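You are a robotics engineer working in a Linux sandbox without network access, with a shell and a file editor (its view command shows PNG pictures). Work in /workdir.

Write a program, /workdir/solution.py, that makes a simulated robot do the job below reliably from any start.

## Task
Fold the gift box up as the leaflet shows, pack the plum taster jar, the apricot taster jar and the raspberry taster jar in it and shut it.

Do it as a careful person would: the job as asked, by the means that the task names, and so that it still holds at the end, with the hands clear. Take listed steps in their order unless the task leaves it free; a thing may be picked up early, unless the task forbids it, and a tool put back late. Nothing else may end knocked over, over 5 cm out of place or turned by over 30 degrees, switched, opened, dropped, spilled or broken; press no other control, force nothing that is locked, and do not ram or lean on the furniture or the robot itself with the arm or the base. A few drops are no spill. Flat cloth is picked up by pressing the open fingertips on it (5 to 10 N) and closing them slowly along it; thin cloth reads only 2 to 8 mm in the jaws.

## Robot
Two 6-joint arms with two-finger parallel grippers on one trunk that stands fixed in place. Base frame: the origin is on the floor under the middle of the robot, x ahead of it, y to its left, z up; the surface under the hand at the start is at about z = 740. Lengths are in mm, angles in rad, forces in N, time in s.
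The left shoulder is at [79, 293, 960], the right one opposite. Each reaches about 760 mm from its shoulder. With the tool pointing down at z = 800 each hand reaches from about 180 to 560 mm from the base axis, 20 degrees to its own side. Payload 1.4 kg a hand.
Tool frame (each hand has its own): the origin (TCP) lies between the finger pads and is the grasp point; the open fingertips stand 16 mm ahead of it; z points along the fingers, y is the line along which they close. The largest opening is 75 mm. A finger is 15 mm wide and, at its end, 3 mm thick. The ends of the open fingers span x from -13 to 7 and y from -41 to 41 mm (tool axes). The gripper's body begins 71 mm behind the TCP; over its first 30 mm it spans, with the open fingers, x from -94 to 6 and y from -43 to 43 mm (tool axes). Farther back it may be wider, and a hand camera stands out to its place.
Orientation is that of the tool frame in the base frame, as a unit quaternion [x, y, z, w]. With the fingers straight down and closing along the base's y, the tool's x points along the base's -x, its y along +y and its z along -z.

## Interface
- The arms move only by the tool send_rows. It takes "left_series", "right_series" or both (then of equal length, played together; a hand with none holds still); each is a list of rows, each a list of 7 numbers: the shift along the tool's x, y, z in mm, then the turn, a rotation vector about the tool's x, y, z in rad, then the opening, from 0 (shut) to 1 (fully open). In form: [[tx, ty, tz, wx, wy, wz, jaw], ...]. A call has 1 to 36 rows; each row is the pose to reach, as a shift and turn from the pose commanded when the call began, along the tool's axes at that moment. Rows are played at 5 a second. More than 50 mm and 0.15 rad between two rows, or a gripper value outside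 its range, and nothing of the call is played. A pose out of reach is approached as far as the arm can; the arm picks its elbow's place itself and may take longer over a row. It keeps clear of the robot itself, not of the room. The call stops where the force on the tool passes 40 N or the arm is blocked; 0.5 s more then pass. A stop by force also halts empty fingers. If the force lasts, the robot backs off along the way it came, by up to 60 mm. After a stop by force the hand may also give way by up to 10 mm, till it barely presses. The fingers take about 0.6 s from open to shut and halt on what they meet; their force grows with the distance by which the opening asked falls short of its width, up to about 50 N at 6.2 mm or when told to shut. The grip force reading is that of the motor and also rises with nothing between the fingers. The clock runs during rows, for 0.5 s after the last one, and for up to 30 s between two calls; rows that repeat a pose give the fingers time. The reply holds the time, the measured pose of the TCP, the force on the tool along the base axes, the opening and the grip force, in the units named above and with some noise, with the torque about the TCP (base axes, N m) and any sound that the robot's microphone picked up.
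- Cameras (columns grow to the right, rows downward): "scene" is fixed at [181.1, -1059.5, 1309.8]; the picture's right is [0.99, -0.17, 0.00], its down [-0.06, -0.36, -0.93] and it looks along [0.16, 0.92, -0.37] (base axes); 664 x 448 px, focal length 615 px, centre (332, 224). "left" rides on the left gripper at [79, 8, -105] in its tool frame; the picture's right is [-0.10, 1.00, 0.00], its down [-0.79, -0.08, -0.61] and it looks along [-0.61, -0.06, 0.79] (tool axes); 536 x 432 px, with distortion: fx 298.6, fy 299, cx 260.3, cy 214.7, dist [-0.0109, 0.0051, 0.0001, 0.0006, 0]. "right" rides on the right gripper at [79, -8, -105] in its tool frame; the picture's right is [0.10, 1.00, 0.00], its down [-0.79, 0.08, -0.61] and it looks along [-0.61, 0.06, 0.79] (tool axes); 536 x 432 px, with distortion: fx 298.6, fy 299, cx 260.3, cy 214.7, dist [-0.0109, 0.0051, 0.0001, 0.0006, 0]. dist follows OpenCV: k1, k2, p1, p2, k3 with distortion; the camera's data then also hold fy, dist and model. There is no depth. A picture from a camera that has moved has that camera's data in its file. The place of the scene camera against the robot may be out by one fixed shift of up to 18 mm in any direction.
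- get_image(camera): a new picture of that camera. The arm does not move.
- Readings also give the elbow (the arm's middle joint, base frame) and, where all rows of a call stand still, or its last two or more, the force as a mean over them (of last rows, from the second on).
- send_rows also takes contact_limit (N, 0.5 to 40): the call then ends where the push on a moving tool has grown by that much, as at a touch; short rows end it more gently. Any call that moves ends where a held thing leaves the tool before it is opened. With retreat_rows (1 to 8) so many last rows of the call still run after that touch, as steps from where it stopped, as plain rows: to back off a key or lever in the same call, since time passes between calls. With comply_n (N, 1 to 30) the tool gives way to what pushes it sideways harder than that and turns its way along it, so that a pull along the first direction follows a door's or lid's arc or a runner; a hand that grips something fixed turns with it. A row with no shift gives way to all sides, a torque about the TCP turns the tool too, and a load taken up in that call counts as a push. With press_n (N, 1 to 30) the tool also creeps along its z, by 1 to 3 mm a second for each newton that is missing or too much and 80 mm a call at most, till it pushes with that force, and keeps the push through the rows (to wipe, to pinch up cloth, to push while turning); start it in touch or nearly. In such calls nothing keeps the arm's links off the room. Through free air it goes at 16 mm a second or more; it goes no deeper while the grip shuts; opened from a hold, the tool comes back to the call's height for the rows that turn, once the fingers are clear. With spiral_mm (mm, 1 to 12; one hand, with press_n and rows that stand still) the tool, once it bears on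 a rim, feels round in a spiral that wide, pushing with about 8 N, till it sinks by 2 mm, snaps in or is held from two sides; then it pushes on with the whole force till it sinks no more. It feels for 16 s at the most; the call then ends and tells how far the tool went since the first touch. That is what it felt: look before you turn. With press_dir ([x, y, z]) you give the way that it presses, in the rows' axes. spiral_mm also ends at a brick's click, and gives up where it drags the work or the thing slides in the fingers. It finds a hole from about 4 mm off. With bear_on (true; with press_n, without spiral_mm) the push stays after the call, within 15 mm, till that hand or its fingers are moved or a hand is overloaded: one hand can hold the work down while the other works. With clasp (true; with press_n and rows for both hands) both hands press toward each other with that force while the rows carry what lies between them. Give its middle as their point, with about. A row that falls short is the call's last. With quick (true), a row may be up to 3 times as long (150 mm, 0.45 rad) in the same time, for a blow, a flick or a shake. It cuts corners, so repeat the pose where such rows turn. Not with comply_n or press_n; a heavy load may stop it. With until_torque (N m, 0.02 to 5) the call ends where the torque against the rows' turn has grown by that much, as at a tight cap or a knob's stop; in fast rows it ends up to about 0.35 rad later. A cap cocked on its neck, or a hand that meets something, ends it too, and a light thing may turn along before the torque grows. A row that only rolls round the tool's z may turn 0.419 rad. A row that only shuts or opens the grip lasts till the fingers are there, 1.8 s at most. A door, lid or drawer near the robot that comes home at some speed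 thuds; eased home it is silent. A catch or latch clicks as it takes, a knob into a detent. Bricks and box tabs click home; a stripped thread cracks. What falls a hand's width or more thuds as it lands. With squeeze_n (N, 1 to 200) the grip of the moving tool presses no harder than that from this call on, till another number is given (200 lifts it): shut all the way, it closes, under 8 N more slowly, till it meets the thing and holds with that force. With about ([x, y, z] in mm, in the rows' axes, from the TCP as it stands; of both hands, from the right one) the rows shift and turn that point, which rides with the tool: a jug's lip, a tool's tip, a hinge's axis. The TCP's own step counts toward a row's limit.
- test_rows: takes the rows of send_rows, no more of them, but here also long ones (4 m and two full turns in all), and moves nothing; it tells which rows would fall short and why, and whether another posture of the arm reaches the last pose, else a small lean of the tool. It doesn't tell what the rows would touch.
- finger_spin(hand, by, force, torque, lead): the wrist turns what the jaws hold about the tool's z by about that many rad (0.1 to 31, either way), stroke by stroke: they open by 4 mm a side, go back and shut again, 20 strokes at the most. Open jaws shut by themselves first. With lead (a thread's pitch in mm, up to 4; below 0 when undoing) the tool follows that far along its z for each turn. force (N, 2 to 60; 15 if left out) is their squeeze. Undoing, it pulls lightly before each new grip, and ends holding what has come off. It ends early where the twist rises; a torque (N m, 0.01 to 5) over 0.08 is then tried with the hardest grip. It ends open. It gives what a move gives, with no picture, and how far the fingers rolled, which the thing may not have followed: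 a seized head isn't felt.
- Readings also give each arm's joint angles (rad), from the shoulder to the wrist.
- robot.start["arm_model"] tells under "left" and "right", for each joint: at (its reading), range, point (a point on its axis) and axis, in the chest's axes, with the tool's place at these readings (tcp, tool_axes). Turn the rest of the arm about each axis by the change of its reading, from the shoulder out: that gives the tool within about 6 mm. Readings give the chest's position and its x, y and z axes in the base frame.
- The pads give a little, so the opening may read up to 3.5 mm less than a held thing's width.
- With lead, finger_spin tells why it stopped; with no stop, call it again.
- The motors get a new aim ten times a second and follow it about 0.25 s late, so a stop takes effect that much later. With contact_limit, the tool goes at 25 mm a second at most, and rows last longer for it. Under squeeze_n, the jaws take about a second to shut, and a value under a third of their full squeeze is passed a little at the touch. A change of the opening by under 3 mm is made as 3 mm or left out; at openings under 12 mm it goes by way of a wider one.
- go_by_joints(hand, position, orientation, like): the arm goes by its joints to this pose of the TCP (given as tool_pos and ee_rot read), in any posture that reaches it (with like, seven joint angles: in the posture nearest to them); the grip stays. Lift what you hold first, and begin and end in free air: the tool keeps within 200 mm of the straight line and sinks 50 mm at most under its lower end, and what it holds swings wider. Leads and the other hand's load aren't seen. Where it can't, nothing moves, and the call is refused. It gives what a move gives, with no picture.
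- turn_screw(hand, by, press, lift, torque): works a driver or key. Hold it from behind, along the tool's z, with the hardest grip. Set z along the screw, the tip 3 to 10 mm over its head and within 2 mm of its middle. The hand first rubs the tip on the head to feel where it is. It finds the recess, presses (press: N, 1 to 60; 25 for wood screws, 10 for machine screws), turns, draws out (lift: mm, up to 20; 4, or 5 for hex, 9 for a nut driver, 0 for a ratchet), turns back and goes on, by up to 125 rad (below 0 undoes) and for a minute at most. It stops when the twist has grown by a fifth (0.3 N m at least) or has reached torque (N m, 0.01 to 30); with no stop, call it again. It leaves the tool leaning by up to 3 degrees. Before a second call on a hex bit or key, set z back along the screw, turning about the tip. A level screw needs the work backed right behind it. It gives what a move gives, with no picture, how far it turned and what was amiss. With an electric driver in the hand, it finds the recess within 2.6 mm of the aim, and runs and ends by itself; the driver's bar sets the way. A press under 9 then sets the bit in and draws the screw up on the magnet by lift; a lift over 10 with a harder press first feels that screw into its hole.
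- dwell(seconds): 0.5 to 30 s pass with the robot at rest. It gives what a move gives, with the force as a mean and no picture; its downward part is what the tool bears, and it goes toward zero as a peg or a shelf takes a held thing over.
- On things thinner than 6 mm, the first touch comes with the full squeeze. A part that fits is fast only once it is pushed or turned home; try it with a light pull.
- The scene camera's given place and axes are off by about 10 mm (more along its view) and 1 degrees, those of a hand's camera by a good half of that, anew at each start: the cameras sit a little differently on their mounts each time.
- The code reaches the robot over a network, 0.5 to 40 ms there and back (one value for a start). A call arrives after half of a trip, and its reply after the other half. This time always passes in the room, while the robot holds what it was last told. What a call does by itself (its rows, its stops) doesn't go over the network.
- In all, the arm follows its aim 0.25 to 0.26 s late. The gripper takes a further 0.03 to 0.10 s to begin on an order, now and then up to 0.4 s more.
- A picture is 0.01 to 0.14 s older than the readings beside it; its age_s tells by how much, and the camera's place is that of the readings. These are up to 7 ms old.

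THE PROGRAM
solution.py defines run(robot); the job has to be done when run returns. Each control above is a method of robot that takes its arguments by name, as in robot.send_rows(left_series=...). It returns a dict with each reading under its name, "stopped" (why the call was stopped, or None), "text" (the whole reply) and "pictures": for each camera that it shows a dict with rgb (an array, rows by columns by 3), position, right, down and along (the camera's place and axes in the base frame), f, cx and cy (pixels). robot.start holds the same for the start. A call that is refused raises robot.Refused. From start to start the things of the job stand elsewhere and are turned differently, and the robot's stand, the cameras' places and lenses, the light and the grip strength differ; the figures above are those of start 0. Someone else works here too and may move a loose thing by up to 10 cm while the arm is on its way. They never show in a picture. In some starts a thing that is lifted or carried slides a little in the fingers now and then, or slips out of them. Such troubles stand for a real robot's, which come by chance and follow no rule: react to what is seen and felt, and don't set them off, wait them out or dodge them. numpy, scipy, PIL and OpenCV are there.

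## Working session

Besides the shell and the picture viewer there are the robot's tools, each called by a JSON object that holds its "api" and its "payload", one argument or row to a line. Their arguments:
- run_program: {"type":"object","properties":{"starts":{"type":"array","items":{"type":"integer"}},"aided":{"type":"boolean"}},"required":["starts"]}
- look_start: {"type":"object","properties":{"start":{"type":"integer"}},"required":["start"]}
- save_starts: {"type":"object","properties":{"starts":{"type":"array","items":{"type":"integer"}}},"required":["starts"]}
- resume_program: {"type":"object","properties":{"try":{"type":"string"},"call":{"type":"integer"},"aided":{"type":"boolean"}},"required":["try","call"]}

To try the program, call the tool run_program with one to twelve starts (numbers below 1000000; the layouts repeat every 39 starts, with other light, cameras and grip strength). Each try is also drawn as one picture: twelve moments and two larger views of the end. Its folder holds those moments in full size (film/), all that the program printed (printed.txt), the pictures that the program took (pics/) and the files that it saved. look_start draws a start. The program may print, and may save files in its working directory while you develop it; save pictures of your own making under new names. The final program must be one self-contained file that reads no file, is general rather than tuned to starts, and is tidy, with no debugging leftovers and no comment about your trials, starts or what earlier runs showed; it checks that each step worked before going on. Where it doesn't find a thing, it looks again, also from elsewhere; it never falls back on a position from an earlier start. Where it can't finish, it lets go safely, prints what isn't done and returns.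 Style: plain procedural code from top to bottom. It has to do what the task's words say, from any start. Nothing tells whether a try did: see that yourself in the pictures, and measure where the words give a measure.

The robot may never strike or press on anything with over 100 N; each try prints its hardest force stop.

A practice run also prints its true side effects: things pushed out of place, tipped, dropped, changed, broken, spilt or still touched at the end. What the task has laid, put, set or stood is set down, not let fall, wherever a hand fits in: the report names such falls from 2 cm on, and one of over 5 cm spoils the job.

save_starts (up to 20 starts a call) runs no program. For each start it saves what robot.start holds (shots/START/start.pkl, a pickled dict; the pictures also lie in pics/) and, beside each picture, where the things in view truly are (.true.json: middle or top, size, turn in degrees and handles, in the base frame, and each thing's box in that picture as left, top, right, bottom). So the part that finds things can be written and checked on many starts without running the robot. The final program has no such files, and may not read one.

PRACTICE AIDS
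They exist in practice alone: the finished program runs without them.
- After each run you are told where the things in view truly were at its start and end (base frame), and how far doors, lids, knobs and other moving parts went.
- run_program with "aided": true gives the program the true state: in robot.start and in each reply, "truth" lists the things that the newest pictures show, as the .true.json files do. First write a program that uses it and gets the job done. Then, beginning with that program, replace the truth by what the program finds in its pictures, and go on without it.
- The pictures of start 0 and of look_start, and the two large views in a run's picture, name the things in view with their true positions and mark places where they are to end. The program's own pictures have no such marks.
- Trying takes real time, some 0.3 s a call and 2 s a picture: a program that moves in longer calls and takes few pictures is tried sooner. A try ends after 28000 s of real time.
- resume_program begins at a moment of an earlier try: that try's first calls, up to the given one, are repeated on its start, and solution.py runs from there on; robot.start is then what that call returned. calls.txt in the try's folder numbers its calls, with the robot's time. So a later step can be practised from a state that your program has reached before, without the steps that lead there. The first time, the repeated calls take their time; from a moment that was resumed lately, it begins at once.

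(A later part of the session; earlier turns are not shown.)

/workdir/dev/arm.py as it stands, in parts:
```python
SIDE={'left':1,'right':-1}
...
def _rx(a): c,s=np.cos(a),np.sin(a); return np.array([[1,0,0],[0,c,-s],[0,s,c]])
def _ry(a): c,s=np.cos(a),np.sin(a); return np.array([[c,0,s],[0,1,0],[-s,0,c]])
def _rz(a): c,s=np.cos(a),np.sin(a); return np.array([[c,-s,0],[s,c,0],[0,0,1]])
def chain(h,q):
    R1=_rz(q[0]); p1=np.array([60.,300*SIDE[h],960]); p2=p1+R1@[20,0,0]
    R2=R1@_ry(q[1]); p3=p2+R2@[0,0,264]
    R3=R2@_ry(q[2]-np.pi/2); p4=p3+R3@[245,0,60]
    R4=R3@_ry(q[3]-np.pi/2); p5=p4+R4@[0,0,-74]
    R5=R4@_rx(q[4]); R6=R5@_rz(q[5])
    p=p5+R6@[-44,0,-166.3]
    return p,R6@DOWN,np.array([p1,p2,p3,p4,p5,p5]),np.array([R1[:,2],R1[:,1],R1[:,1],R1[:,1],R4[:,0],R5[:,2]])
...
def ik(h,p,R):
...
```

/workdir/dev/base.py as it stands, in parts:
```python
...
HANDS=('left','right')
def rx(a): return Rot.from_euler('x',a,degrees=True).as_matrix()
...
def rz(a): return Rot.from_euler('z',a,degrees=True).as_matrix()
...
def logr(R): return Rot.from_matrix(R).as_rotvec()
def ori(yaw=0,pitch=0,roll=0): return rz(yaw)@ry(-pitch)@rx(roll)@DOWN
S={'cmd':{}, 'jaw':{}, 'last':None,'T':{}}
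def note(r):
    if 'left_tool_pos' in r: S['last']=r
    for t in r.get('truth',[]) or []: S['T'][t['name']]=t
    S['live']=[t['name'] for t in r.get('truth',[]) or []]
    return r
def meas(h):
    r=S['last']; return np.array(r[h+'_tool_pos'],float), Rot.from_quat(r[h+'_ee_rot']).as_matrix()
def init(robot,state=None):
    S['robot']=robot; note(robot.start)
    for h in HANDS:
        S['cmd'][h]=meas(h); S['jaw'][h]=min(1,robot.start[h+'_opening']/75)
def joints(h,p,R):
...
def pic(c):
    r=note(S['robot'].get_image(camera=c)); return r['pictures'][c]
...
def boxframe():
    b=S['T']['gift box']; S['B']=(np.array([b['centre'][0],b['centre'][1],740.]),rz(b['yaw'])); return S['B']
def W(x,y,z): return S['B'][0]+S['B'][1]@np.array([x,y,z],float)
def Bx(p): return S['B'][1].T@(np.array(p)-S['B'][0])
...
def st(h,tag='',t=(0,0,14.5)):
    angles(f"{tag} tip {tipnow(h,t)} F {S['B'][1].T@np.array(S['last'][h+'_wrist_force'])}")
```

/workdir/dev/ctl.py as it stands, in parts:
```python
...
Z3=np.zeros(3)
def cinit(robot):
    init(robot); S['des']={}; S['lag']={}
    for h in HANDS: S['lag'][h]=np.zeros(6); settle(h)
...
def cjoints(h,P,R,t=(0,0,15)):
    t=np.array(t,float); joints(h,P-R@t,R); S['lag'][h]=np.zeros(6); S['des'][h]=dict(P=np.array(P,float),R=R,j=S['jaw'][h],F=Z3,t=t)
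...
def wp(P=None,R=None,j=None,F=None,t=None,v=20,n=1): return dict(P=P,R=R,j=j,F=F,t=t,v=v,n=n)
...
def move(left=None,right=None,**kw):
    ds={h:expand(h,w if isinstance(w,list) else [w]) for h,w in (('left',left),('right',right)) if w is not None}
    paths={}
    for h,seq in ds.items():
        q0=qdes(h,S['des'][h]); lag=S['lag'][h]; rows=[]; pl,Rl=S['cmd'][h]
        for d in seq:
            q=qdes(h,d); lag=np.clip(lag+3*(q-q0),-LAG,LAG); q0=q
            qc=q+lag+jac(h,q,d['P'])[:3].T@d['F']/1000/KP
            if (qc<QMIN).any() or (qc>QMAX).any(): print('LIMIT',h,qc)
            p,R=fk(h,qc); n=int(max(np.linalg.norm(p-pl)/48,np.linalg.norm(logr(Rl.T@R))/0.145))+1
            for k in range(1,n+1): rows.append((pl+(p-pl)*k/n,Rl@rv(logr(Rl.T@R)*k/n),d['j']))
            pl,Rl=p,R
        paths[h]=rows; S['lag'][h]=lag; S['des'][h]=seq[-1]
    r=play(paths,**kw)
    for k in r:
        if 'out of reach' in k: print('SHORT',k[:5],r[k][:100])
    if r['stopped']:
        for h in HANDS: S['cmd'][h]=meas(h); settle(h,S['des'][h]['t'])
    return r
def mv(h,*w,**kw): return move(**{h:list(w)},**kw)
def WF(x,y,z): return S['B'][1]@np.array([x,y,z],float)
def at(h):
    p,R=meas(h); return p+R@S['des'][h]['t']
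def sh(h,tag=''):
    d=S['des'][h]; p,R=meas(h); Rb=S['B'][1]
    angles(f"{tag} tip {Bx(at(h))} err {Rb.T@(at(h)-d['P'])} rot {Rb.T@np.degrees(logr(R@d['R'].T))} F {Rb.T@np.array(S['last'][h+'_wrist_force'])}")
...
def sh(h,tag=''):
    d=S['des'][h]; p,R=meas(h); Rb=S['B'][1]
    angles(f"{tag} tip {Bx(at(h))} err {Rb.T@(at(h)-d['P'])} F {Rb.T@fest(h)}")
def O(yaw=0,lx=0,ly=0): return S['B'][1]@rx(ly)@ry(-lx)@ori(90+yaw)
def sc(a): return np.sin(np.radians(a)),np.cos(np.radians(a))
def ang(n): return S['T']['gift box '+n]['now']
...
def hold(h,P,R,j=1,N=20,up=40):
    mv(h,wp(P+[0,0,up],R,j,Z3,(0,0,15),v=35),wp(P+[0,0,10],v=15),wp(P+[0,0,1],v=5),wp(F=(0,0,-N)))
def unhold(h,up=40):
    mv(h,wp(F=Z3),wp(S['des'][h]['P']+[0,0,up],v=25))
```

{"api": "run_program", "payload": {
  "starts": [10],
  "aided": true
}}

```text
start 10: the program ran to its end; ended at 22 s after 1502 calls; force stops 0; side effects: none; picture: runs/019_start10/film.png
truly, at the start (base frame, mm): gift box middle [369.0, -13.0, 741.0], turned -93.0 degrees; plum taster jar middle [291.0, 211.0, 758.0], turned 40.0 degrees; gift box inside top [373.0, -13.0, 743.0], turned -93.0 degrees; apricot taster jar middle [475.0, 266.0, 758.0], turned 54.0 degrees; raspberry taster jar middle [398.0, -356.0, 758.0], turned 122.0 degrees; gift box right wall top middle [360.0, -169.0, 741.0], turned to 0.0 degrees (shut 90.0, open 0.0); gift box right inner wall middle [358.0, -199.0, 741.0], turned to 0.0 degrees (shut 90.0, open 0.0); gift box left inner wall middle [381.0, 174.0, 741.0], turned to 0.0 degrees (shut 90.0, open 0.0); gift box right outer wall middle [362.0, -138.0, 741.0], turned to -0.0 degrees (shut 90.0, open 0.0); gift box left wall top middle [379.0, 144.0, 741.0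], turned to 0.0 degrees (shut 90.0, open 0.0); gift box left outer wall middle [377.0, 113.0, 741.0], turned to -0.0 degrees (shut 90.0, open 0.0); gift box right front ear middle [282.0, -126.0, 741.0], turned to -0.0 degrees (shut 90.0, open 0.0); gift box left front ear middle [297.0, 111.0, 741.0], turned to -0.0 degrees (shut 90.0, open 0.0); gift box right back ear middle [442.0, -136.0, 741.0], turned to 0.0 degrees (shut 90.0, open 0.0); gift box left back ear middle [457.0, 101.0, 741.0], turned to 0.0 degrees (shut 90.0, open 0.0); gift box right lid wing middle [525.0, -129.0, 741.0], turned to 0.0 degrees (shut 90.0, open 0.0)
truly, at the end (base frame, mm): gift box middle [369.0, -13.0, 741.0], turned -93.0 degrees; plum taster jar middle [291.0, 211.0, 758.0], turned 40.0 degrees; gift box inside top [373.0, -13.0, 743.0], turned -93.0 degrees; apricot taster jar middle [475.0, 266.0, 758.0], turned 54.0 degrees; raspberry taster jar middle [398.0, -356.0, 758.0], turned 122.0 degrees; gift box right inner wall middle [358.0, -199.0, 741.0], turned to 0.0 degrees (shut 90.0, open 0.0); gift box right wall top middle [360.0, -169.0, 741.0], turned to 0.0 degrees (shut 90.0, open 0.0); gift box left inner wall middle [381.0, 174.0, 741.0], turned to 0.0 degrees (shut 90.0, open 0.0); gift box right outer wall middle [362.0, -138.0, 741.0], turned to -0.0 degrees (shut 90.0, open 0.0); gift box right front ear middle [282.0, -126.0, 741.0], turned to -0.0 degrees (shut 90.0, open 0.0); gift box left wall top middle [379.0, 144.0, 741.0], turned to 0.0 degrees (shut 90.0, open 0.0); gift box left front ear middle [297.0, 111.0, 741.0], turned to -0.0 degrees (shut 90.0, open 0.0); gift box left outer wall middle [377.0, 113.0, 741.0], turned to -0.0 degrees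 (shut 90.0, open 0.0); gift box right back ear middle [442.0, -136.0, 741.0], turned to 0.0 degrees (shut 90.0, open 0.0); gift box left back ear middle [457.0, 101.0, 741.0], turned to 0.0 degrees (shut 90.0, open 0.0); gift box right lid wing middle [525.0, -129.0, 741.0], turned to 0.0 degrees (shut 90.0, open 0.0)
truly, parts that move: gift box right wall top turns from 90 (shut) to 0 (open) degrees: 0 at the start, 0 to 0 on the way, 0 at the end; gift box right inner wall turns from 90 (shut) to 0 (open) degrees: 0 at the start, 0 to 0 on the way, 0 at the end; gift box left inner wall turns from 90 (shut) to 0 (open) degrees: 0 at the start, 0 to 0 on the way, 0 at the end; gift box right outer wall turns from 90 (shut) to 0 (open) degrees: -0 at the start, -0 to -0 on the way, -0 at the end; gift box left wall top turns from 90 (shut) to 0 (open) degrees: 0 at the start, 0 to 0 on the way, 0 at the end; gift box left outer wall turns from 90 (shut) to 0 (open) degrees: -0 at the start, -0 to -0 on the way, -0 at the end; gift box right front ear turns from 90 (shut) to 0 (open) degrees: -0 at the start, -0 to -0 on the way, -0 at the end; gift box left front ear turns from 90 (shut) to 0 (open) degrees: -0 at the start, -0 to -0 on the way, -0 at the end
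1500
```

```bash
cd /workdir && cp runs/019_start10/coll.pkl dev/coll.pkl && cat > dev/cfit.py <<'EOF'
import sys,re,collections
exec(open('/workdir/dev/base.py').read()); exec(open('/workdir/dev/arm.py').read())
D=pickle.load(open('/workdir/dev/coll.pkl','rb'))
cnt=collections.Counter(); A=[];Bd=[];free=[]
for h,a,b,R,j,po,Ro,jo,t in D:
    m=re.findall(r"(left|right) hand would fall short: row [\d, ]+\(row (\d): ([^;]*); short by ([\d.]+) mm and ([\d.]+) rad",t)
    key=tuple((x[0]==h,x[1],x[2]) for x in m); cnt[key]+=1
    if not m: free.append((h,b,R,j,po,Ro,jo))
    if len(m)==1 and m[0][0]==h and m[0][1]=='3':
        p=b+(a-b)/np.linalg.norm(a-b)*float(m[0][3])
        if 'other arm' in m[0][2]: A.append((h,p,R,j,po,Ro,jo,float(m[0][3]),float(m[0][4])))
        if 'body' in m[0][2]: Bd.append((h,p,R,j,float(m[0][4])))
if __name__=='__main__':
    for k,v in cnt.most_common(14): print(v,k)
    print(len(A),len(Bd),len(free), np.percentile([x[-1] for x in A],[50,90,99]),np.percentile([x[-2] for x in A],[1,10,50,90,99]))
EOF
python3 dev/cfit.py
```

```text
999 ((True, '3', 'the arm would meet the other arm'),)
294 ((True, '3', "the arm would meet the robot's body"),)
108 ((True, '1', "the arm would meet the robot's body"),)
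51 ()
24 ((True, '3', 'joint 4 at its end (1 is at the shoulder)'),)
13 ((True, '3', "the arm can't take that pose from this posture"),)
4 ((False, '2', 'the arm would meet the other arm'), (True, '3', 'the arm would meet the other arm'))
3 ((True, '3', 'the arm would meet the other arm'), (False, '2', 'the arm would meet the other arm'))
1 ((False, '2', "the arm would meet the robot's body"), (True, '3', "the arm would meet the robot's body"))
1 ((False, '2', "the arm would meet the robot's body"), (True, '3', 'the arm would meet the other arm'))
1 ((True, '1', "the arm would meet the robot's body"), (False, '2', 'the arm would meet the other arm'))
1 ((True, '3', 'the arm would meet the other arm'), (False, '2', "the arm would meet the robot's body"))
999 294 51 [0. 0. 0.] [ 23.9  95.8 188.  267.  316. ]
```

```bash
cd /workdir && cat > dev/cfit2.py <<'EOF'
exec(open('/workdir/dev/cfit.py').read().replace("__name__=='__main__'","0"))
from scipy.optimize import least_squares
def frames(h,p,R):
    q=ik(h,p,R); _,_,pts,_=chain(h,q)
    R3=_rz(q[0])@_ry(q[1]+q[2]-np.pi/2); R4=R3@_ry(q[3]-np.pi/2); R5=R4@_rx(q[4])
    return np.array([pts[3],pts[4],pts[4],p]),np.array([R3,R4,R5,R])
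A=[x for x in A if ik(x[0],x[1],x[2]) is not None]
# frame, xyz, r, jawsign
SP=[(0,[0,0,0],45,0),(0,[-60,0,-15],40,0),(0,[-120,0,-30],40,0),
    (1,[0,0,0],40,0),(1,[40,0,0],40,0),(1,[70,0,0],38,0),(1,[0,0,50],40,0),
    (2,[0,0,-35],40,0),(2,[0,0,-65],40,0),
    (3,[-85,25,-80],25,0),(3,[-85,-25,-80],25,0),(3,[-5,25,-80],25,0),(3,[-5,-25,-80],25,0),(3,[-45,30,-85],25,0),(3,[-45,-30,-85],25,0),
    (3,[85,0,-115],28,0),(3,[40,0,-115],15,0),
    (3,[-3,2,10],12,1),(3,[-3,-2,10],12,-1),(3,[-15,5,-30],22,1),(3,[-15,-5,-30],22,-1),(3,[-45,5,-40],20,1),(3,[-45,-5,-40],20,-1),(3,[-75,5,-60],20,1),(3,[-75,-5,-60],20,-1)]
fi=np.array([s[0] for s in SP]); js=np.array([s[3] for s in SP]); x0=np.array([s[1]+[s[2]] for s in SP],float)
def pack(L):
    f=[frames(h,p,R) for h,p,R,j in L]
    return np.array([a for a,b in f])[:,fi],np.array([b for a,b in f])[:,fi],np.array([l[3] for l in L]),np.array([SIDE[l[0]] for l in L])
def cen(P,x):
    c=np.tile(x[None,:,:3],(len(P[2]),1,1)); c[...,1]+=37.5*P[2][:,None]*js
    c[...,1]*=np.where(js==0,P[3][:,None],1)
    return P[0]+np.einsum('nsij,nsj->nsi',P[1],c)
oth={'left':'right','right':'left'}
P1=pack([(x[0],x[1],x[2],x[3]) for x in A]); P2=pack([(oth[x[0]],x[4],x[5],x[6]) for x in A])
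def gap(x):
    a,b=cen(P1,x),cen(P2,x)
    d=np.linalg.norm(a[:,:,None]-b[:,None],axis=-1)-x[:,3][:,None]-x[:,3][None]
    return d.reshape(len(d),-1)
def res(v,w): x=v.reshape(-1,4); return np.r_[gap(x).min(1),w*(v-x0.ravel())]
v=x0.ravel().copy(); print(np.percentile(gap(x0).min(1),[1,10,50,90,99]))
for w in (.3,.1):
    v=least_squares(res,v,args=(w,),loss='soft_l1',f_scale=3,max_nfev=25).x
    print(np.percentile(gap(v.reshape(-1,4)).min(1),[1,5,10,50,90,95,99]))
x=v.reshape(-1,4); k=gap(x).argmin(1); n=np.bincount(np.r_[k//len(x),k%len(x)],minlength=len(x))
for s,r,c in zip(SP,x,n): print(s[0],r,s[3],c)
pickle.dump((fi,js,x),open('/workdir/dev/spheres.pkl','wb'))
PB=pack([(b[0],b[1],b[2],b[3]) for b in Bd if ik(*b[:3]) is not None]); c=cen(PB,x)
def bgap(u):
    d=np.stack([c[...,0]-u[0],c[...,2]-u[1],u[2]-c[...,2]],-1)
    dx=d[...,0]; dz=np.maximum(d[...,1],d[...,2])
    return (np.where((dx>0)|(dz>0),np.hypot(np.maximum(dx,0),np.maximum(dz,0)),np.maximum(dx,dz))-x[:,3]).min(1)
r=least_squares(bgap,[150,860,780],loss='soft_l1',f_scale=3); print(r.x,np.percentile(r.fun,[1,10,50,90,99]))
EOF
time python3 dev/cfit2.py
```

```text
[-40.4 -24.2  -8.    6.8  21.9]
[-8.8 -6.1 -4.5 -0.1  4.8  7.3 12.4]
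[-8.2 -5.6 -4.2 -0.1  4.7  7.3 13.3]
0 [ 0.9 -5.   2.6 46.5] 0 213
0 [-93.1  11.7  10.4  51.8] 0 42
0 [-233.6  -18.1   -6.    70.5] 0 31
1 [ 9.8  3.  -5.9 34.1] 0 41
1 [66.1 -2.2 18.4 32.3] 0 481
1 [70.3 -3.1 -8.7 29.3] 0 516
1 [ 0.4  4.9 52.3 51.3] 0 101
2 [ -7.1 -26.3 -35.4   6.1] 0 17
2 [  7.2  -4.6 -64.    7.3] 0 7
3 [-97.8  -7.5 -93.6   6.4] 0 49
3 [-85.8 -56.5 -63.3  11.3] 0 111
3 [ 18.6  55.5 -73.9  17.2] 0 9
3 [  2.6 -53.9 -61.4  11.7] 0 76
3 [-43.1  59.1 -81.6   8.7] 0 10
3 [-48.5 -70.7 -61.    1.3] 0 49
3 [  98.6    2.  -114.6    4. ] 0 23
3 [  74.4    3.5 -122.    13.1] 0 66
3 [13.2 11.1 13.2  7.7] 1 8
3 [ 3.8 39.5  4.3  9. ] -1 12
3 [-14.8 -17.6 -32.4   6.1] 1 3
3 [-15.5 -26.5 -34.7   2.1] -1 9
3 [-26.5  13.7 -17.9  10.6] 1 15
3 [-39.4  -5.8 -16.9   4.2] -1 1
3 [-94.2  18.9 -57.8   7. ] 1 65
3 [-104.2  -19.1  -57.6    1.5] -1 43
[157.3 872.2 779.4] [-23.1  -9.5   0.2   9.4  33.7]
real	1m41.563s
user	1m31.564s
sys	0m13.633s
```

```bash
cd /workdir && cat > dev/geo.py <<'EOF'
_fi,_js,_X=pickle.load(open('/workdir/dev/spheres.pkl','rb'))
def balls(h,p,R,j):
    q=ik(h,p,R); _,_,pts,_=chain(h,q)
    R3=_rz(q[0])@_ry(q[1]+q[2]-np.pi/2); R4=R3@_ry(q[3]-np.pi/2); R5=R4@_rx(q[4])
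    o=np.array([pts[3],pts[4],pts[4],p])[_fi]; A=np.array([R3,R4,R5,R])[_fi]
    c=_X[:,:3].copy(); c[:,1]+=37.5*j*_js; c[:,1]*=np.where(_js==0,SIDE[h],1)
    return o+np.einsum('sij,sj->si',A,c)
def armgap(l,r):
    a,b=balls('left',*l),balls('right',*r)
    d=np.linalg.norm(a[:,None]-b[None],axis=-1)-_X[:,3][:,None]-_X[:,3][None]
    return d.min(),np.unravel_index(d.argmin(),d.shape)
def bodygap(h,p,R,j):
    c=balls(h,p,R,j); dx=c[:,0]-157; dz=np.maximum(c[:,2]-872,779-c[:,2])
    return (np.where((dx>0)|(dz>0),np.hypot(np.maximum(dx,0),np.maximum(dz,0)),np.maximum(dx,dz))-_X[:,3]).min()
EOF
cat > dry.py <<'EOF'
"""dry run of solution.py: checks reach and self collision of every row"""
import sys,pickle,json,numpy as np,traceback
G={}; exec(compile(open('/workdir/solution.py').read(),'solution.py','exec'),G); exec(open('/workdir/dev/geo.py').read(),G)
from scipy.spatial.transform import Rotation as Rot
s=int(sys.argv[1]); st=pickle.load(open(f'/workdir/shots/{s}/start.pkl','rb')); T={}
for c in ['scene','left','right']:
    for t in json.load(open(f'/workdir/shots/{s}/pics/000_{c}.true.json'))['things']: T[t['name']]=t
if len(sys.argv)>2: T['gift box'].update(centre=[float(sys.argv[2]),float(sys.argv[3]),741],yaw=float(sys.argv[4]))
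st['truth']=list(T.values())
class Rb:
    Refused=Exception
    def __init__(s):
        s.start=st; s.t=0; s.c={h:[np.array(st[h+'_tool_pos'],float),Rot.from_quat(st[h+'_ee_rot']).as_matrix(),1] for h in ('left','right')}
    def rep(s):
        r=dict(st); r['stopped']=None; r['time']=s.t
        for h,(p,R,j) in s.c.items():
            d=G['S'].get('des',{}).get(h)
            if d and s.usedes: p,R=d['P']-d['R']@d['t'],d['R']
            r[h+'_tool_pos']=p; r[h+'_ee_rot']=Rot.from_matrix(R).as_quat(); r[h+'_opening']=75*j
        return r
    def check(s,w):
        for h,(p,R,j) in s.c.items():
            m=G['margin'](h,p,R); w[h+' lim']=min(w.get(h+' lim',9),m)
            if m==-1: return
            w[h+' body']=min(w.get(h+' body',999),G['bodygap'](h,p,R,j))
        g,k=G['armgap'](s.c['left'],s.c['right'])
        if g<w.get('gap',999): w['gap']=g; w['pair']=tuple(map(int,k))
    def tell(s,w):
        bad={k:round(float(v),2) for k,v in w.items() if k!='pair' and v<(.04 if 'lim' in k else 15)}
        if bad: print('   !!',[f.lineno for f in traceback.extract_stack() if f.filename=='solution.py'][:2],bad,w.get('pair') if 'gap' in bad else '')
    def send_rows(s,left_series=None,right_series=None,**k):
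        c0={h:list(v) for h,v in s.c.items()}; w={}; n=len(left_series or right_series); s.t+=n/5+.5
        for i in range(n):
            for h,a in (('left',left_series),('right',right_series)):
                if a: p,R,_=c0[h]; s.c[h]=[p+R@a[i][:3],R@Rot.from_rotvec(a[i][3:6]).as_matrix(),a[i][6]]
            s.check(w)
        s.tell(w); s.usedes=True; return s.rep()
    def go_by_joints(s,hand,position,orientation,**k):
        s.c[hand][:2]=[np.array(position),Rot.from_quat(orientation).as_matrix()]; w={}; s.check(w); s.tell(w); s.usedes=False; s.t+=2; return s.rep()
    def get_image(s,camera): return s.rep()
    def dwell(s,seconds): s.t+=seconds; return s.rep()
G['angles']=lambda tag='':None
r=Rb(); G['run'](r); print('time',round(r.t))
EOF
python3 - <<'EOF'
s=open('/workdir/dev/ctl.py').read()
s=s.replace("""        if 'out of reach' in k: print('SHORT',k[:5],r[k][:100])""","""        if 'out of reach' in k: pic('scene'); raise RuntimeError('SHORT '+k[:5]+r[k][:100])""")
open('/workdir/dev/ctl.py','w').write(s)
EOF
./mk arm ctl e10; python3 dry.py 10; wc -l dev/base.py dev/arm.py dev/ctl.py
```

```text
   !! [178, 116] {'left lim': -0.06} 
   !! [179, 173] {'gap': 8.85} (2, 4)
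   !! [181, 152] {'right body': 4.21, 'gap': 14.43} (2, 4)
   !! [183, 152] {'right body': 9.69} 
   !! [189, 152] {'gap': 9.54} (2, 4)
   !! [189, 152] {'gap': -6.07} (2, 4)
   !! [189, 152] {'gap': -16.79} (2, 4)
   !! [189, 152] {'gap': -22.83} (2, 5)
   !! [192, 152] {'gap': -21.04} (2, 5)
   !! [193, 152] {'right body': -21.36} 
   !! [194, 175] {'right body': 13.06} 
   !! [195, 152] {'right body': 13.06} 
   !! [196, 173] {'right body': 13.06} 
   !! [203, 152] {'right body': -12.98} 
   !! [201, 152] {'right body': 7.93, 'gap': 14.83} (0, 5)
   !! [203, 152] {'right body': -12.98} 
   !! [201, 152] {'right body': 7.93, 'gap': 14.05} (0, 5)
   !! [203, 152] {'right body': -12.98} 
   !! [201, 152] {'right body': 7.93, 'gap': 14.05} (0, 5)
   !! [202, 152] {'gap': 14.92} (0, 5)
   !! [203, 152] {'right body': -12.98} 
time 57
  74 dev/base.py
  33 dev/arm.py
  68 dev/ctl.py
 175 total
```

```bash
cd /workdir && cat > dev/e12.py <<'EOF'
def run(robot):
    cinit(robot); boxframe(); pic('scene')
    cjoints('left',[250,330,950],ori(0))
    h='right'
    cjoints(h,W(0,20,80),O(0))
    for N,y,j in [(4,20,1),(10,20,1),(20,20,1),(6,82,1),(6,20,.6)]:
        boxframe(); P=W(0,y,3); R=O(0)
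        hold(h,P,R,j,N,up=25); sh(h,f'N {N} y {y} hold')
        for d in (20,40):
            mv(h,wp(R=rz(d)@R,n=5)); sh(h,f'  turn {d} got {np.degrees(logr(meas(h)[1]@R.T))}')
        mv(h,wp(R=R,n=10)); sh(h,f'  back got {np.degrees(logr(meas(h)[1]@R.T))}')
        mv(h,wp(P=P+[0,-50,0],v=8)); sh(h,'  drag')
        mv(h,wp(P=P,v=8)); sh(h,'  drag back')
        unhold(h,25)
EOF
./mk arm ctl e12; python3 dry.py 10
```

```text
Traceback (most recent call last):
  File "/workdir/dry.py", line 43, in <module>
    r=Rb(); G['run'](r); print('time',round(r.t))
            ~~~~~~~~^^^
  File "solution.py", line 177, in run
    cinit(robot); boxframe(); pic('scene')
                              ~~~^^^^^^^^^
  File "solution.py", line 54, in pic
    r=note(S['robot'].get_image(camera=c)); return r['pictures'][c]
           ~~~~~~~~~~~~~~~~~~~~^^^^^^^^^^
  File "/workdir/dry.py", line 40, in get_image
    def get_image(s,camera): return s.rep()
                                    ~~~~~^^
  File "/workdir/dry.py", line 18, in rep
    if d and s.usedes: p,R=d['P']-d['R']@d['t'],d['R']
             ^^^^^^^^
AttributeError: 'Rb' object has no attribute 'usedes'
```

{"api": "run_program", "payload": {
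  "starts": [10],
  "aided": true
}}

```text
start 10: the program ran to its end; ended at 67 s after 38 calls; force stops 0; side effects: none; picture: runs/020_start10/film.png
truly, at the start (base frame, mm): gift box middle [369.0, -13.0, 741.0], turned -93.0 degrees; plum taster jar middle [291.0, 211.0, 758.0], turned 40.0 degrees; gift box inside top [373.0, -13.0, 743.0], turned -93.0 degrees; apricot taster jar middle [475.0, 266.0, 758.0], turned 54.0 degrees; raspberry taster jar middle [398.0, -356.0, 758.0], turned 122.0 degrees; gift box right wall top middle [360.0, -169.0, 741.0], turned to 0.0 degrees (shut 90.0, open 0.0); gift box right inner wall middle [358.0, -199.0, 741.0], turned to 0.0 degrees (shut 90.0, open 0.0); gift box left inner wall middle [381.0, 174.0, 741.0], turned to 0.0 degrees (shut 90.0, open 0.0); gift box right outer wall middle [362.0, -138.0, 741.0], turned to -0.0 degrees (shut 90.0, open 0.0); gift box left wall top middle [379.0, 144.0, 741.0], turned to 0.0 degrees (shut 90.0, open 0.0); gift box left outer wall middle [377.0, 113.0, 741.0], turned to -0.0 degrees (shut 90.0, open 0.0); gift box right front ear middle [282.0, -126.0, 741.0], turned to -0.0 degrees (shut 90.0, open 0.0); gift box left front ear middle [297.0, 111.0, 741.0], turned to -0.0 degrees (shut 90.0, open 0.0); gift box right back ear middle [442.0, -136.0, 741.0], turned to 0.0 degrees (shut 90.0, open 0.0); gift box left back ear middle [457.0, 101.0, 741.0], turned to 0.0 degrees (shut 90.0, open 0.0); gift box right lid wing middle [525.0, -129.0, 741.0], turned to 0.0 degrees (shut 90.0, open 0.0)
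truly, at the end (base frame, mm): gift box middle [370.0, -54.0, 742.0], turned -92.0 degrees; plum taster jar middle [291.0, 211.0, 758.0], turned 40.0 degrees; gift box inside top [374.0, -54.0, 743.0], turned -92.0 degrees; apricot taster jar middle [475.0, 266.0, 758.0], turned 54.0 degrees; raspberry taster jar middle [398.0, -356.0, 758.0], turned 122.0 degrees; gift box back wall middle [451.0, -57.0, 742.0], turned to 0.0 degrees (shut 90.0, open 0.0); gift box front wall middle [289.0, -51.0, 742.0], turned to 0.2 degrees (shut 90.0, open 0.0); gift box right outer wall middle [365.0, -180.0, 742.0], turned to 0.0 degrees (shut 90.0, open 0.0); gift box right back ear middle [445.0, -175.0, 742.0], turned to 0.1 degrees (shut 90.0, open 0.0); gift box left outer wall middle [375.0, 72.0, 742.0], turned to 0.0 degrees (shut 90.0, open 0.0); gift box left back ear middle [454.0, 61.0, 742.0], turned to 0.4 degrees (shut 90.0, open 0.0); gift box lid middle [531.0, -60.0, 742.0], turned to -0.0 degrees (shut 90.0, open 0.0); gift box right wall top middle [364.0, -211.0, 742.0], turned to 0.0 degrees (shut 90.0, open 0.0); gift box right front ear middle [285.0, -169.0, 742.0], turned to 0.1 degrees (shut 90.0, open 0.0); gift box left front ear middle [294.0, 68.0, 742.0], turned to 0.0 degrees (shut 90.0, open 0.0); gift box left wall top middle [376.0, 103.0, 742.0], turned to 0.0 degrees (shut 90.0, open 0.0)
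truly, parts that move: gift box right wall top turns from 90 (shut) to 0 (open) degrees: 0 at the start, 0 to 0 on the way, 0 at the end; gift box right inner wall turns from 90 (shut) to 0 (open) degrees: 0 at the start, 0 to 0 on the way, 0 at the end; gift box left inner wall turns from 90 (shut) to 0 (open) degrees: 0 at the start, 0 to 0 on the way, 0 at the end; gift box right outer wall turns from 90 (shut) to 0 (open) degrees: -0 at the start, -0 to 0.4 on the way, 0 at the end; gift box left wall top turns from 90 (shut) to 0 (open) degrees: 0 at the start, 0 to 0 on the way, 0 at the end; gift box left outer wall turns from 90 (shut) to 0 (open) degrees: -0 at the start, -0 to 0.2 on the way, 0 at the end; gift box right front ear turns from 90 (shut) to 0 (open) degrees: -0 at the start, -0 to 0.2 on the way, 0.1 at the end; gift box left front ear turns from 90 (shut) to 0 (open) degrees: -0 at the start, -0 to -0 on the way, 0 at the end
 0 
  turn 40 got [ 1.3 -4.4 38.7] tip [-8.8 41.2  4.6] err [-8.8 21.2  0.6] F [ 0.6 -1.7 -9.3] [368.0, -17.0, 741.0] -93.0 0 
  back got [0.5 0.1 0.1] tip [ 0. 20.  5.] err [0. 0. 1.] F [  0.1  -0.  -10.4] [368.0, -17.0, 741.0] -93.0 0 
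  drag tip [32.9 25.2  3.7] err [-17.    2.6   0.7] F [ 2.1  0.2 -8.8] [368.0, -37.0, 741.0] -93.0 0 
  drag back tip [23.9 22.2  5.8] err [23.9  2.2  2.8] F [ -2.8  -0.8 -12.5] [368.0, -36.0, 741.0] -93.0 0 
N 20 y 20 hold tip [-1.6 19.4  1.5] err [-1.6 -0.6 -2.5] F [  0.5   0.1 -19. ] [367.0, -30.0, 741.0] -93.0 0 
  turn 20 got [ 1.4 -1.1 17.4] tip [-3.8 28.9  0.9] err [-3.8  8.9 -3.1] F [  0.4  -0.3 -18.8] [367.0, -30.0, 741.0] -93.0 0 
  turn 40 got [ 0.8 -1.9 37. ] tip [-4.8 30.6  1.2] err [-4.8 10.6 -2.8] F [  0.2  -0.4 -18.7] [367.0, -30.0, 741.0] -93.0 0 
  back got [-0.1  2.3  1.3] tip [ 4.5 10.4  1.8] err [ 4.5 -9.6 -2.2] F [  0.3   0.5 -19.6] [367.0, -30.0, 741.0] -93.0 0 
  drag tip [23.8 16.8  2.6] err [-26.1  -5.8  -0.4] F [  3.2   1.4 -17.2] [369.0, -42.0, 741.0] -93.0 0 
  drag back tip [16.7 13.9  2. ] err [16.7 -6.1 -1. ] F [ -1.   -0.2 -21. ] [369.0, -42.0, 741.0] -93.0 0 
N 6 y 82 hold tip [ 3.9 79.9  4.4] err [ 3.9 -2.1  0.4] F [-0.3  0.2 -6.4] [369.0, -38.0, 741.0] -93.0 0 
  turn 20 got [ 0.2 -1.3 19.6] tip [ 0.1 90.8  4.4] err [0.1 8.8 0.4] F [-0.2 -0.6 -6.2] [369.0, -38.0, 741.0] -93.0 0 
  turn 40 got [ 0.1 -2.2 39. ] tip [-3.1 92.4  4.3] err [-3.1 10.4  0.3] F [ 0.2 -0.9 -5.8] [366.0, -39.0, 742.0] -92.0 0 
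  back got [-0.6  2.7  0.7] tip [ 5.3 71.1  4.5] err [  5.3 -10.9   0.5] F [-0.4  1.2 -6.7] [366.0, -39.0, 742.0] -92.0 0 
  drag tip [37.6 80.6  3.7] err [-12.3  -4.    0.7] F [ 1.6  1.  -6. ] [370.0, -57.0, 742.0] -93.0 0 
  drag back tip [16.5 78.8  5.1] err [16.5 -3.2  2.1] F [-2.1  0.2 -7.6] [371.0, -47.0, 741.0] -93.0 0 
N 6 y 20 hold tip [-1.3 20.6  4.3] err [-1.3  0.6  0.3] F [ 0.1 -0.  -6. ] [371.0, -43.0, 741.0] -92.0 0 
  turn 20 got [ 0.4 -1.2 19.5] tip [-1.2 27.4  4.2] err [-1.2  7.4  0.2] F [ 0.1 -0.6 -6. ] [371.0, -43.0, 741.0] -92.0 0 
  turn 40 got [ 0.4 -2.2 39.3] tip [-3.6 31.9  4.5] err [-3.6 11.9  0.5] F [ 0.2 -1.  -5.9] [371.0, -44.0, 741.0] -92.0 0 
  back got [-0.2  0.5  0.7] tip [ 1.2 18.8  4.6] err [ 1.2 -1.2  0.6] F [-0.3  0.2 -6.5] [371.0, -43.0, 741.0] -92.0 0 
  drag tip [36.4 22.6  4.2] err [-13.5   0.8   1.2] F [ 1.9  0.2 -5.4] [371.0, -64.0, 741.0] -92.0 0 
  drag back tip [17.8 19.5  4.8] err [17.8 -0.5  1.8] F [-2.5 -0.5 -7.7] [370.0, -56.0, 741.0] -92.0 0
```

```bash
cd /workdir && sed -i 's/s.start=st; s.t=0;/s.start=st; s.t=0; s.usedes=False;/' dry.py && python3 - <<'EOF'
import json,numpy as np
for s in range(39):
    T={}
    for c in ['scene','left','right']:
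        for t in json.load(open(f'shots/{s}/pics/000_{c}.true.json'))['things']: T[t['name']]=t
    b=T['gift box']
    print(s,[int(x) for x in b['centre'][:2]],int(b['yaw']),[(n[0],int(T[n]['centre'][0]),int(T[n]['centre'][1]),int(np.hypot(T[n]['centre'][0]-400,T[n]['centre'][1]))) for n in sorted(T) if 'jar' in n])
EOF
```

```text
0 [316, -24] -96 [('a', 292, 261, 282), ('p', 383, 301, 301), ('r', 445, -259, 262)]
1 [333, -15] 19 [('a', 366, 535, 536), ('p', 287, 446, 460), ('r', 297, -209, 233)]
2 [417, -24] -61 [('a', 570, 197, 260), ('p', 490, 249, 264), ('r', 475, -300, 309)]
3 [295, 102] -107 [('a', 526, 339, 361), ('p', 407, 353, 353), ('r', 252, -133, 198)]
4 [390, -98] -77 [('a', 548, 247, 287), ('p', 454, 348, 352), ('r', 674, -299, 405)]
5 [291, 11] -26 [('a', 428, 345, 346), ('p', 253, 357, 386), ('r', 393, -235, 235)]
6 [481, -28] -117 [('a', 533, 279, 309), ('p', 627, 166, 281), ('r', 410, -346, 346)]
7 [335, 66] -89 [('a', 570, 417, 450), ('p', 453, 370, 373), ('r', 465, -207, 216)]
8 [519, -67] 15 [('a', 376, 395, 395), ('p', 348, 143, 152), ('r', 509, -373, 388)]
9 [428, -73] -88 [('a', 622, 114, 249), ('p', 388, 314, 314), ('r', 583, -256, 314)]
10 [369, -13] -93 [('a', 475, 266, 276), ('p', 291, 211, 237), ('r', 398, -356, 356)]
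11 [385, 103] 63 [('a', 446, 369, 371), ('p', 352, 360, 363), ('r', 352, -202, 207)]
12 [565, -59] 115 [('a', 370, 122, 125), ('p', 461, 290, 296), ('r', 526, -329, 352)]
13 [435, -146] 109 [('a', 533, 252, 284), ('p', 462, 177, 187), ('r', 390, -498, 498)]
14 [453, 107] 33 [('a', 659, 343, 429), ('p', 437, 495, 496), ('r', 436, -190, 193)]
15 [335, -58] -102 [('a', 273, 214, 248), ('p', 459, 230, 237), ('r', 384, -344, 344)]
16 [371, 77] -63 [('a', 544, 278, 313), ('p', 261, 333, 360), ('r', 526, -225, 257)]
17 [345, -7] -55 [('a', 459, 232, 239), ('p', 534, 294, 323), ('r', 475, -264, 274)]
18 [456, -60] -25 [('a', 532, 312, 338), ('p', 458, 190, 198), ('r', 411, -425, 425)]
19 [471, 159] -104 [('a', 630, 378, 442), ('p', 439, 356, 358), ('r', 529, -187, 227)]
20 [502, -102] 105 [('a', 312, 215, 232), ('p', 320, 6, 80), ('r', 486, -422, 430)]
21 [384, -79] -86 [('a', 637, 168, 290), ('p', 507, 150, 184), ('r', 512, -241, 265)]
22 [264, 17] -121 [('a', 502, 172, 199), ('p', 379, 276, 276), ('r', 386, -404, 404)]
23 [467, 42] -126 [('a', 436, 318, 320), ('p', 623, 267, 347), ('r', 493, -247, 263)]
24 [448, 78] -129 [('a', 401, 281, 281), ('p', 592, 340, 390), ('r', 366, -273, 275)]
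25 [298, 156] 150 [('a', 486, 361, 371), ('p', 318, 306, 316), ('r', 453, -220, 226)]
26 [473, -19] 174 [('a', 583, 247, 307), ('p', 540, 127, 189), ('r', 465, -379, 384)]
27 [315, 80] -85 [('a', 528, 341, 364), ('p', 324, 496, 501), ('r', 429, -124, 127)]
28 [514, 71] 91 [('a', 355, 375, 377), ('p', 327, 460, 465), ('r', 458, -277, 283)]
29 [366, -143] -14 [('a', 431, 185, 187), ('p', 290, 290, 310), ('r', 385, -362, 362)]
30 [419, -2] -24 [('a', 522, 267, 293), ('p', 354, 234, 238), ('r', 396, -315, 315)]
31 [385, 101] -124 [('a', 270, 380, 401), ('p', 373, 407, 407), ('r', 385, -181, 181)]
32 [355, 2] -65 [('a', 263, 243, 278), ('p', 387, 252, 252), ('r', 456, -250, 256)]
33 [394, -64] -99 [('a', 494, 197, 218), ('p', 253, 248, 288), ('r', 358, -406, 408)]
34 [370, 187] -87 [('a', 486, 360, 370), ('p', 364, 439, 440), ('r', 434, -131, 135)]
35 [475, -43] 123 [('a', 545, 277, 312), ('p', 412, 280, 280), ('r', 400, -353, 353)]
36 [497, 72] -179 [('a', 539, 273, 306), ('p', 380, 319, 319), ('r', 374, -215, 216)]
37 [342, 42] -11 [('a', 299, 341, 355), ('p', 379, 389, 389), ('r', 309, -150, 175)]
38 [487, -99] 58 [('a', 366, 306, 307), ('p', 382, 175, 175), ('r', 463, -377, 382)]
```

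```bash
cd /workdir && cat > dev/prep.py <<'EOF'
def V(*a): return np.array(a,float)
def shoulder(h): return V(60,300*SIDE[h])
def azim(h,P): d=np.array(P[:2])-shoulder(h); return np.degrees(np.arctan2(d[1],d[0]))
def away(h,P): return np.linalg.norm(np.array(P[:2])-shoulder(h))
def rest(h,j=None): return wp(V(270,320*SIDE[h],920),ori(0),j,Z3,(0,0,15),v=45)
def jars():
    return {n:V(*t['centre'][:2]) for n,t in S['T'].items() if 'jar' in n and 'goal' not in n}
def pick(h,xy,yaw,pitch):
    R=ori(yaw,pitch); P=V(*xy,762); t=(0,0,0)
    mv(h,wp(P+[0,0,75],R,1,Z3,t,v=45),wp(P+[0,0,15],v=20),wp(P,v=8))
    r=mv(h,wp(j=0,n=2),wp(n=3),squeeze_n=30); print('picked',r[h+'_opening'],at(h))
    return r[h+'_opening']>35
def park(h,xy,to):
    pitch=np.clip((away(h,xy)-450)/4,0,40)
    pick(h,xy,azim(h,xy) if pitch else 0,pitch)
    P=at(h); R=ori(azim(h,to) if pitch else 0,pitch)
    mv(h,wp(P+[0,0,50],F=(0,0,1)),wp(V(*to,P[2]+50),R,v=40),wp(V(*to,P[2]+8)),wp(V(*to,P[2]),v=4),wp(F=(0,0,-2)))
    mv(h,wp(j=1,n=4,F=Z3),wp(V(*to,P[2]+70)),squeeze_n=200)
def park_all():
    J=jars()
    for n in sorted(J,key=lambda n:-abs(J[n][1])):
        xy=J[n]; h='left' if xy[1]>-40 else 'right'
        if abs(xy[1])>335 and away(h,xy)<450: continue
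        spots=[V(x,y*SIDE[h]) for x in (340,440) for y in (400,500)]
        to=next(s for s in spots if all(np.linalg.norm(s-J[m])>95 for m in J if m!=n))
        park(h,xy,to); J[n]=to
    move(left=rest('left'),right=rest('right'))
def rot2(a): return rz(a)[:2,:2]
HUB=V(0,50)
def between(a,b,u):
    yaw=a[2]+u*((b[2]-a[2]+180)%360-180); hub=(1-u)*(a[:2]+rot2(a[2])@HUB)+u*(b[:2]+rot2(b[2])@HUB)
    return np.r_[hub-rot2(yaw)@HUB,yaw]
def place(pose,p): return pose[:2]+rot2(pose[2])@p
SPOTS=[V(x,y) for x in (-120,-70,0,70,120) for y in (-80,-30,30,80,170)]+[V(x,0) for x in (-190,-150,150,190)]+[V(x,y) for x in (-55,0,55) for y in (130,235)]
def drag_tool(h,P):
    pitch=np.clip((away(h,P)-420)/4,0,35)
    return rx(-12*SIDE[h])@ori(azim(h,P)/2,pitch)
def drag_score(a,b,pl,pr):
    s=1e9
    for u in (0,.25,.5,.75,1):
        q=between(a,b,u); L,Rr=place(q,pl),place(q,pr)
        s=min(s,550-away('left',L),550-away('right',Rr),min(L[0],Rr[0])-280,(L[1]-Rr[1]-130)/2,np.linalg.norm(L-Rr)-170,L[1]+60,60-Rr[1])
    return s
def drag(a,b,pl,pr,N=5):
    pts={'left':pl,'right':pr}; w={}
    for h,p in pts.items():
        P=V(*place(a,p),743); w[h]=[wp(P+[0,0,70],drag_tool(h,P),0,Z3,(0,0,15),v=45)]
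    move(**w)
    for h,p in pts.items():
        P=V(*place(a,p),743); w[h]=[wp(P+[0,0,10],v=20),wp(P,v=5),wp(F=(0,0,-N))]
    move(**w)
    n=int(max(np.linalg.norm(place(a,p)-place(b,p)) for p in pts.values())/10)+2
    for h,p in pts.items():
        path=[V(*place(between(a,b,u),p),743) for u in np.linspace(0,1,n+1)]; w[h]=[]
        for P0,P in zip(path,path[1:]):
            d=P-P0; w[h].append(wp(P,drag_tool(h,P),F=V(0,0,-N)+.33*N*d/max(np.linalg.norm(d),3),v=99))
        w[h]+=[wp(n=2),wp(F=Z3,n=2),wp(P+[0,0,70],v=25)]
    move(**w)
def pose():
    b=S['T']['gift box']; return V(*b['centre'][:2],b['yaw'])
def bring(goal,spots=SPOTS):
    for k in range(6):
        a=pose(); print('pose',a)
        if np.linalg.norm(a[:2]-goal[:2])<10 and abs((a[2]-goal[2]+180)%360-180)<4: break
        for f in (1,.7,.5,.35,.2):
            b=between(a,goal,f)
            s,i,j=max((drag_score(a,b,p,q),i,j) for i,p in enumerate(spots) for j,q in enumerate(spots))
            if s>0: break
        print('drag',f,round(s),spots[i],spots[j],b); drag(a,b,spots[i],spots[j])
        if 'dry' in S: S['T']['gift box'].update(centre=[*b[:2],741],yaw=b[2])
def begin(robot):
    cinit(robot)
    for h in HANDS: w=rest(h); cjoints(h,w['P'],w['R'])
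    pic('scene')
EOF
cat > dev/e13.py <<'EOF'
def run(robot):
    begin(robot); park_all(); pic('scene')
    bring(V(400,-60,0)); move(left=rest('left'),right=rest('right')); pic('scene')
EOF
python3 - <<'EOF'
s=open('/workdir/dry.py').read()
s=s.replace("G['angles']=","G['S']['dry']=1; G['angles']=")
s=s.replace("st['truth']=list(T.values())","st['truth']=list(T.values())")
open('/workdir/dry.py','w').write(s)
EOF
./mk arm ctl prep e13; python3 dry.py 10
```

```text
picked 0.0 [475. 266. 762.]
picked 0.0 [291. 211. 762.]
pose [369. -13. -93.]
drag 1 15 [-55. 130.] [120. -30.] [400. -60.   0.]
pose [400. -60.   0.]
time 38
```

{"api": "run_program", "payload": {
  "starts": [10],
  "aided": true
}}

```text
start 10: the program ran to its end; ended at 71 s after 33 calls; force stops 0; side effects: none; picture: runs/021_start10/film.png
truly, at the start (base frame, mm): gift box middle [369.0, -13.0, 741.0], turned -93.0 degrees; plum taster jar middle [291.0, 211.0, 758.0], turned 40.0 degrees; gift box inside top [373.0, -13.0, 743.0], turned -93.0 degrees; apricot taster jar middle [475.0, 266.0, 758.0], turned 54.0 degrees; raspberry taster jar middle [398.0, -356.0, 758.0], turned 122.0 degrees; gift box right wall top middle [360.0, -169.0, 741.0], turned to 0.0 degrees (shut 90.0, open 0.0); gift box right inner wall middle [358.0, -199.0, 741.0], turned to 0.0 degrees (shut 90.0, open 0.0); gift box left inner wall middle [381.0, 174.0, 741.0], turned to 0.0 degrees (shut 90.0, open 0.0); gift box right outer wall middle [362.0, -138.0, 741.0], turned to -0.0 degrees (shut 90.0, open 0.0); gift box left wall top middle [379.0, 144.0, 741.0], turned to 0.0 degrees (shut 90.0, open 0.0); gift box left outer wall middle [377.0, 113.0, 741.0], turned to -0.0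 degrees (shut 90.0, open 0.0); gift box right front ear middle [282.0, -126.0, 741.0], turned to -0.0 degrees (shut 90.0, open 0.0); gift box left front ear middle [297.0, 111.0, 741.0], turned to -0.0 degrees (shut 90.0, open 0.0); gift box right back ear middle [442.0, -136.0, 741.0], turned to 0.0 degrees (shut 90.0, open 0.0); gift box left back ear middle [457.0, 101.0, 741.0], turned to 0.0 degrees (shut 90.0, open 0.0); gift box right lid wing middle [525.0, -129.0, 741.0], turned to 0.0 degrees (shut 90.0, open 0.0)
truly, at the end (base frame, mm): gift box middle [388.0, -59.0, 742.0], turned -5.0 degrees; plum taster jar middle [340.0, 496.0, 758.0], turned 40.0 degrees; gift box inside top [388.0, -55.0, 743.0], turned -5.0 degrees; apricot taster jar middle [341.0, 400.0, 758.0], turned 54.0 degrees; raspberry taster jar middle [398.0, -356.0, 758.0], turned 122.0 degrees; gift box left front ear middle [263.0, -129.0, 742.0], turned to 0.1 degrees (shut 90.0, open 0.0); gift box tuck flap middle [406.0, 178.0, 742.0], turned to 0.0 degrees (shut 90.0, open 0.0); gift box left lid wing middle [294.0, 112.0, 742.0], turned to 0.2 degrees (shut 90.0, open 0.0); gift box front wall middle [381.0, -140.0, 742.0], turned to 0.0 degrees (shut 90.0, open 0.0); gift box lid middle [400.0, 102.0, 742.0], turned to 0.0 degrees (shut 90.0, open 0.0); gift box left outer wall middle [262.0, -49.0, 742.0], turned to -0.0 degrees (shut 90.0, open 0.0); gift box left wall top middle [231.0, -46.0, 742.0], turned to 0.0 degrees (shut 90.0, open 0.0); gift box left inner wall middle [201.0, -44.0, 742.0], turned to 0.0 degrees (shut 90.0, open 0.0); gift box right front ear middle [499.0, -148.0, 742.0], turned to 0.1 degrees (shut 90.0, open 0.0); gift box left back ear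 middle [276.0, 31.0, 742.0], turned to 0.2 degrees (shut 90.0, open 0.0); gift box back wall middle [394.0, 23.0, 741.0], turned to 0.0 degrees (shut 90.0, open 0.0)
truly, parts that move: gift box right wall top turns from 90 (shut) to 0 (open) degrees: 0 at the start, 0 to 0.7 on the way, 0.7 at the end; gift box right inner wall turns from 90 (shut) to 0 (open) degrees: 0 at the start, 0 to 0 on the way, -0 at the end; gift box left inner wall turns from 90 (shut) to 0 (open) degrees: 0 at the start, 0 to 0 on the way, 0 at the end; gift box right outer wall turns from 90 (shut) to 0 (open) degrees: -0 at the start, -0 to 0.1 on the way, 0.1 at the end; gift box left wall top turns from 90 (shut) to 0 (open) degrees: 0 at the start, 0 to 0 on the way, 0 at the end; gift box left outer wall turns from 90 (shut) to 0 (open) degrees: -0 at the start, -0 to -0 on the way, -0 at the end; gift box right front ear turns from 90 (shut) to 0 (open) degrees: -0 at the start, -0 to 0.1 on the way, 0.1 at the end; gift box left front ear turns from 90 (shut) to 0 (open) degrees: -0 at the start, -0 to 0.1 on the way, 0.1 at the end
picked 41.7 [472.1 265.3 759.5]
picked 41.7 [288.6 210.7 759.9]
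pose [369. -13. -93.]
drag 1 15 [-55. 130.] [120. -30.] [400. -60.   0.]
pose [375. -43. -33.]
drag 1 84 [  0. 235.] [ 70. -80.] [400. -60.   0.]
pose [380. -57. -10.]
drag 1 92 [  0. 235.] [ 70. -80.] [400. -60.   0.]
pose [385. -58.  -7.]
drag 1 92 [  0. 235.] [ 70. -80.] [400. -60.   0.]
pose [387. -58.  -5.]
drag 1 92 [ 55. 235.] [ 70. -80.] [400. -60.   0.]
pose [387. -59.  -5.]
drag 1 92 [ 55. 235.] [ 70. -80.] [400. -60.   0.]
```

```bash
cd /workdir && tail -4 runs/021_start10/calls.txt | cut -c1-200; cat > dev/e14.py <<'EOF'
def run(robot):
    begin(robot); boxframe()
    # friction of the tip on the held card and on the table
    hold('left',W(0,170,3),O(0,0,-15),0,25)
    h='right'
    for x,y,z in [(0,-90,3),(0,-200,0)]:
        hold(h,W(x,y,z),O(0,0,0),0,12)
        for d in (40,80,120): mv(h,wp(W(x+d,y,z),v=8)); sh(h,f'slide {d}')
        unhold(h)
    unhold('left')
    hold('left',W(0,40,3),O(0,0,-25),0,25)
    for j,ly,N,v in [(.6,15,6,2),(.6,15,10,2),(.6,30,6,2),(0,0,10,2),(0,5,10,1)]:
        boxframe(); t=(0,-j*37.5,15); x=30
        print(j,ly,N,v)
        mv(h,wp(W(x,-125,25),O(0,0,ly),j,Z3,t),wp(W(x,-125,8)),wp(W(x,-125,1),v=5),wp(F=(0,0,-2)))
        z=Bx(at(h))[2]
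        mv(h,wp(W(x,-108,z),v=3),wp(F=WF(0,N,-1.5),n=2)); sh(h,' push')
        y=Bx(at(h))[1]
        for a0,a1 in [(0,6),(6,14),(14,22),(22,35)]:
            w=[]
            for a in np.linspace(a0,a1,int((a1-a0)/v)+1)[1:]:
                s,c=sc(a); m=min(a/10,1)*3.7; w.append(wp(W(x,y+55*(1-c),z+55*s),F=WF(0,N*c+m*s,-N*s+m*c)))
            mv(h,*w); sh(h,f'  lift {a1}')
            if abs(ang('front wall')-a1)>8: break
        mv(h,wp(F=Z3,n=2),wp(W(x,-135,45))); sh(h,'  rel')
        if ang('front wall')>3: break
    pic('scene')
EOF
./mk arm ctl prep e14; python3 dry.py 10 388 -59 -5
```

```text
30 66.7 s send_rows
31 69.4 s send_rows
32 71.3 s send_rows
33 71.4 s get_image
LIMIT left [-0.5  0.7  1.8  0.4 -0.4  2.1]
LIMIT left [-0.5  0.7  1.8  0.4 -0.4  2.1]
LIMIT left [-0.5  0.8  1.8  0.3 -0.4  2.1]
LIMIT left [-0.5  0.8  1.8  0.3 -0.4  2.1]
LIMIT left [-0.5  0.8  1.8  0.3 -0.4  2.1]
LIMIT left [-0.5  0.8  1.8  0.3 -0.4  2.1]
LIMIT left [-0.5  0.8  1.8  0.4 -0.3  2.1]
LIMIT left [-0.5  0.9  1.9  0.4 -0.3  2.1]
LIMIT left [-0.5  0.9  1.9  0.4 -0.3  2.1]
LIMIT left [-0.5  0.9  1.9  0.4 -0.3  2.1]
LIMIT left [-0.5  0.9  1.9  0.4 -0.2  2.1]
LIMIT left [-0.5  0.9  1.9  0.4 -0.2  2.1]
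LIMIT left [-0.5  0.9  1.9  0.5 -0.2  2.1]
LIMIT left [-0.5  0.9  1.9  0.5 -0.1  2.1]
   !! [260, 173] {'left lim': -0.01} 
0.6 15 6 2
   !! [264, 152] {'left lim': -0.01} 
   !! [266, 152] {'left lim': -0.01} 
   !! [272, 152] {'left lim': -0.01} Traceback (most recent call last):
  File "/workdir/dry.py", line 43, in <module>
    r=Rb(); G['run'](r); print('time',round(r.t))
            ~~~~~~~~^^^
  File "solution.py", line 273, in run
    if abs(ang('front wall')-a1)>8: break
           ~~~^^^^^^^^^^^^^^
  File "solution.py", line 168, in ang
    def ang(n): return S['T']['gift box '+n]['now']
                       ~~~~~~^^^^^^^^^^^^^^^
KeyError: 'gift box front wall'
```

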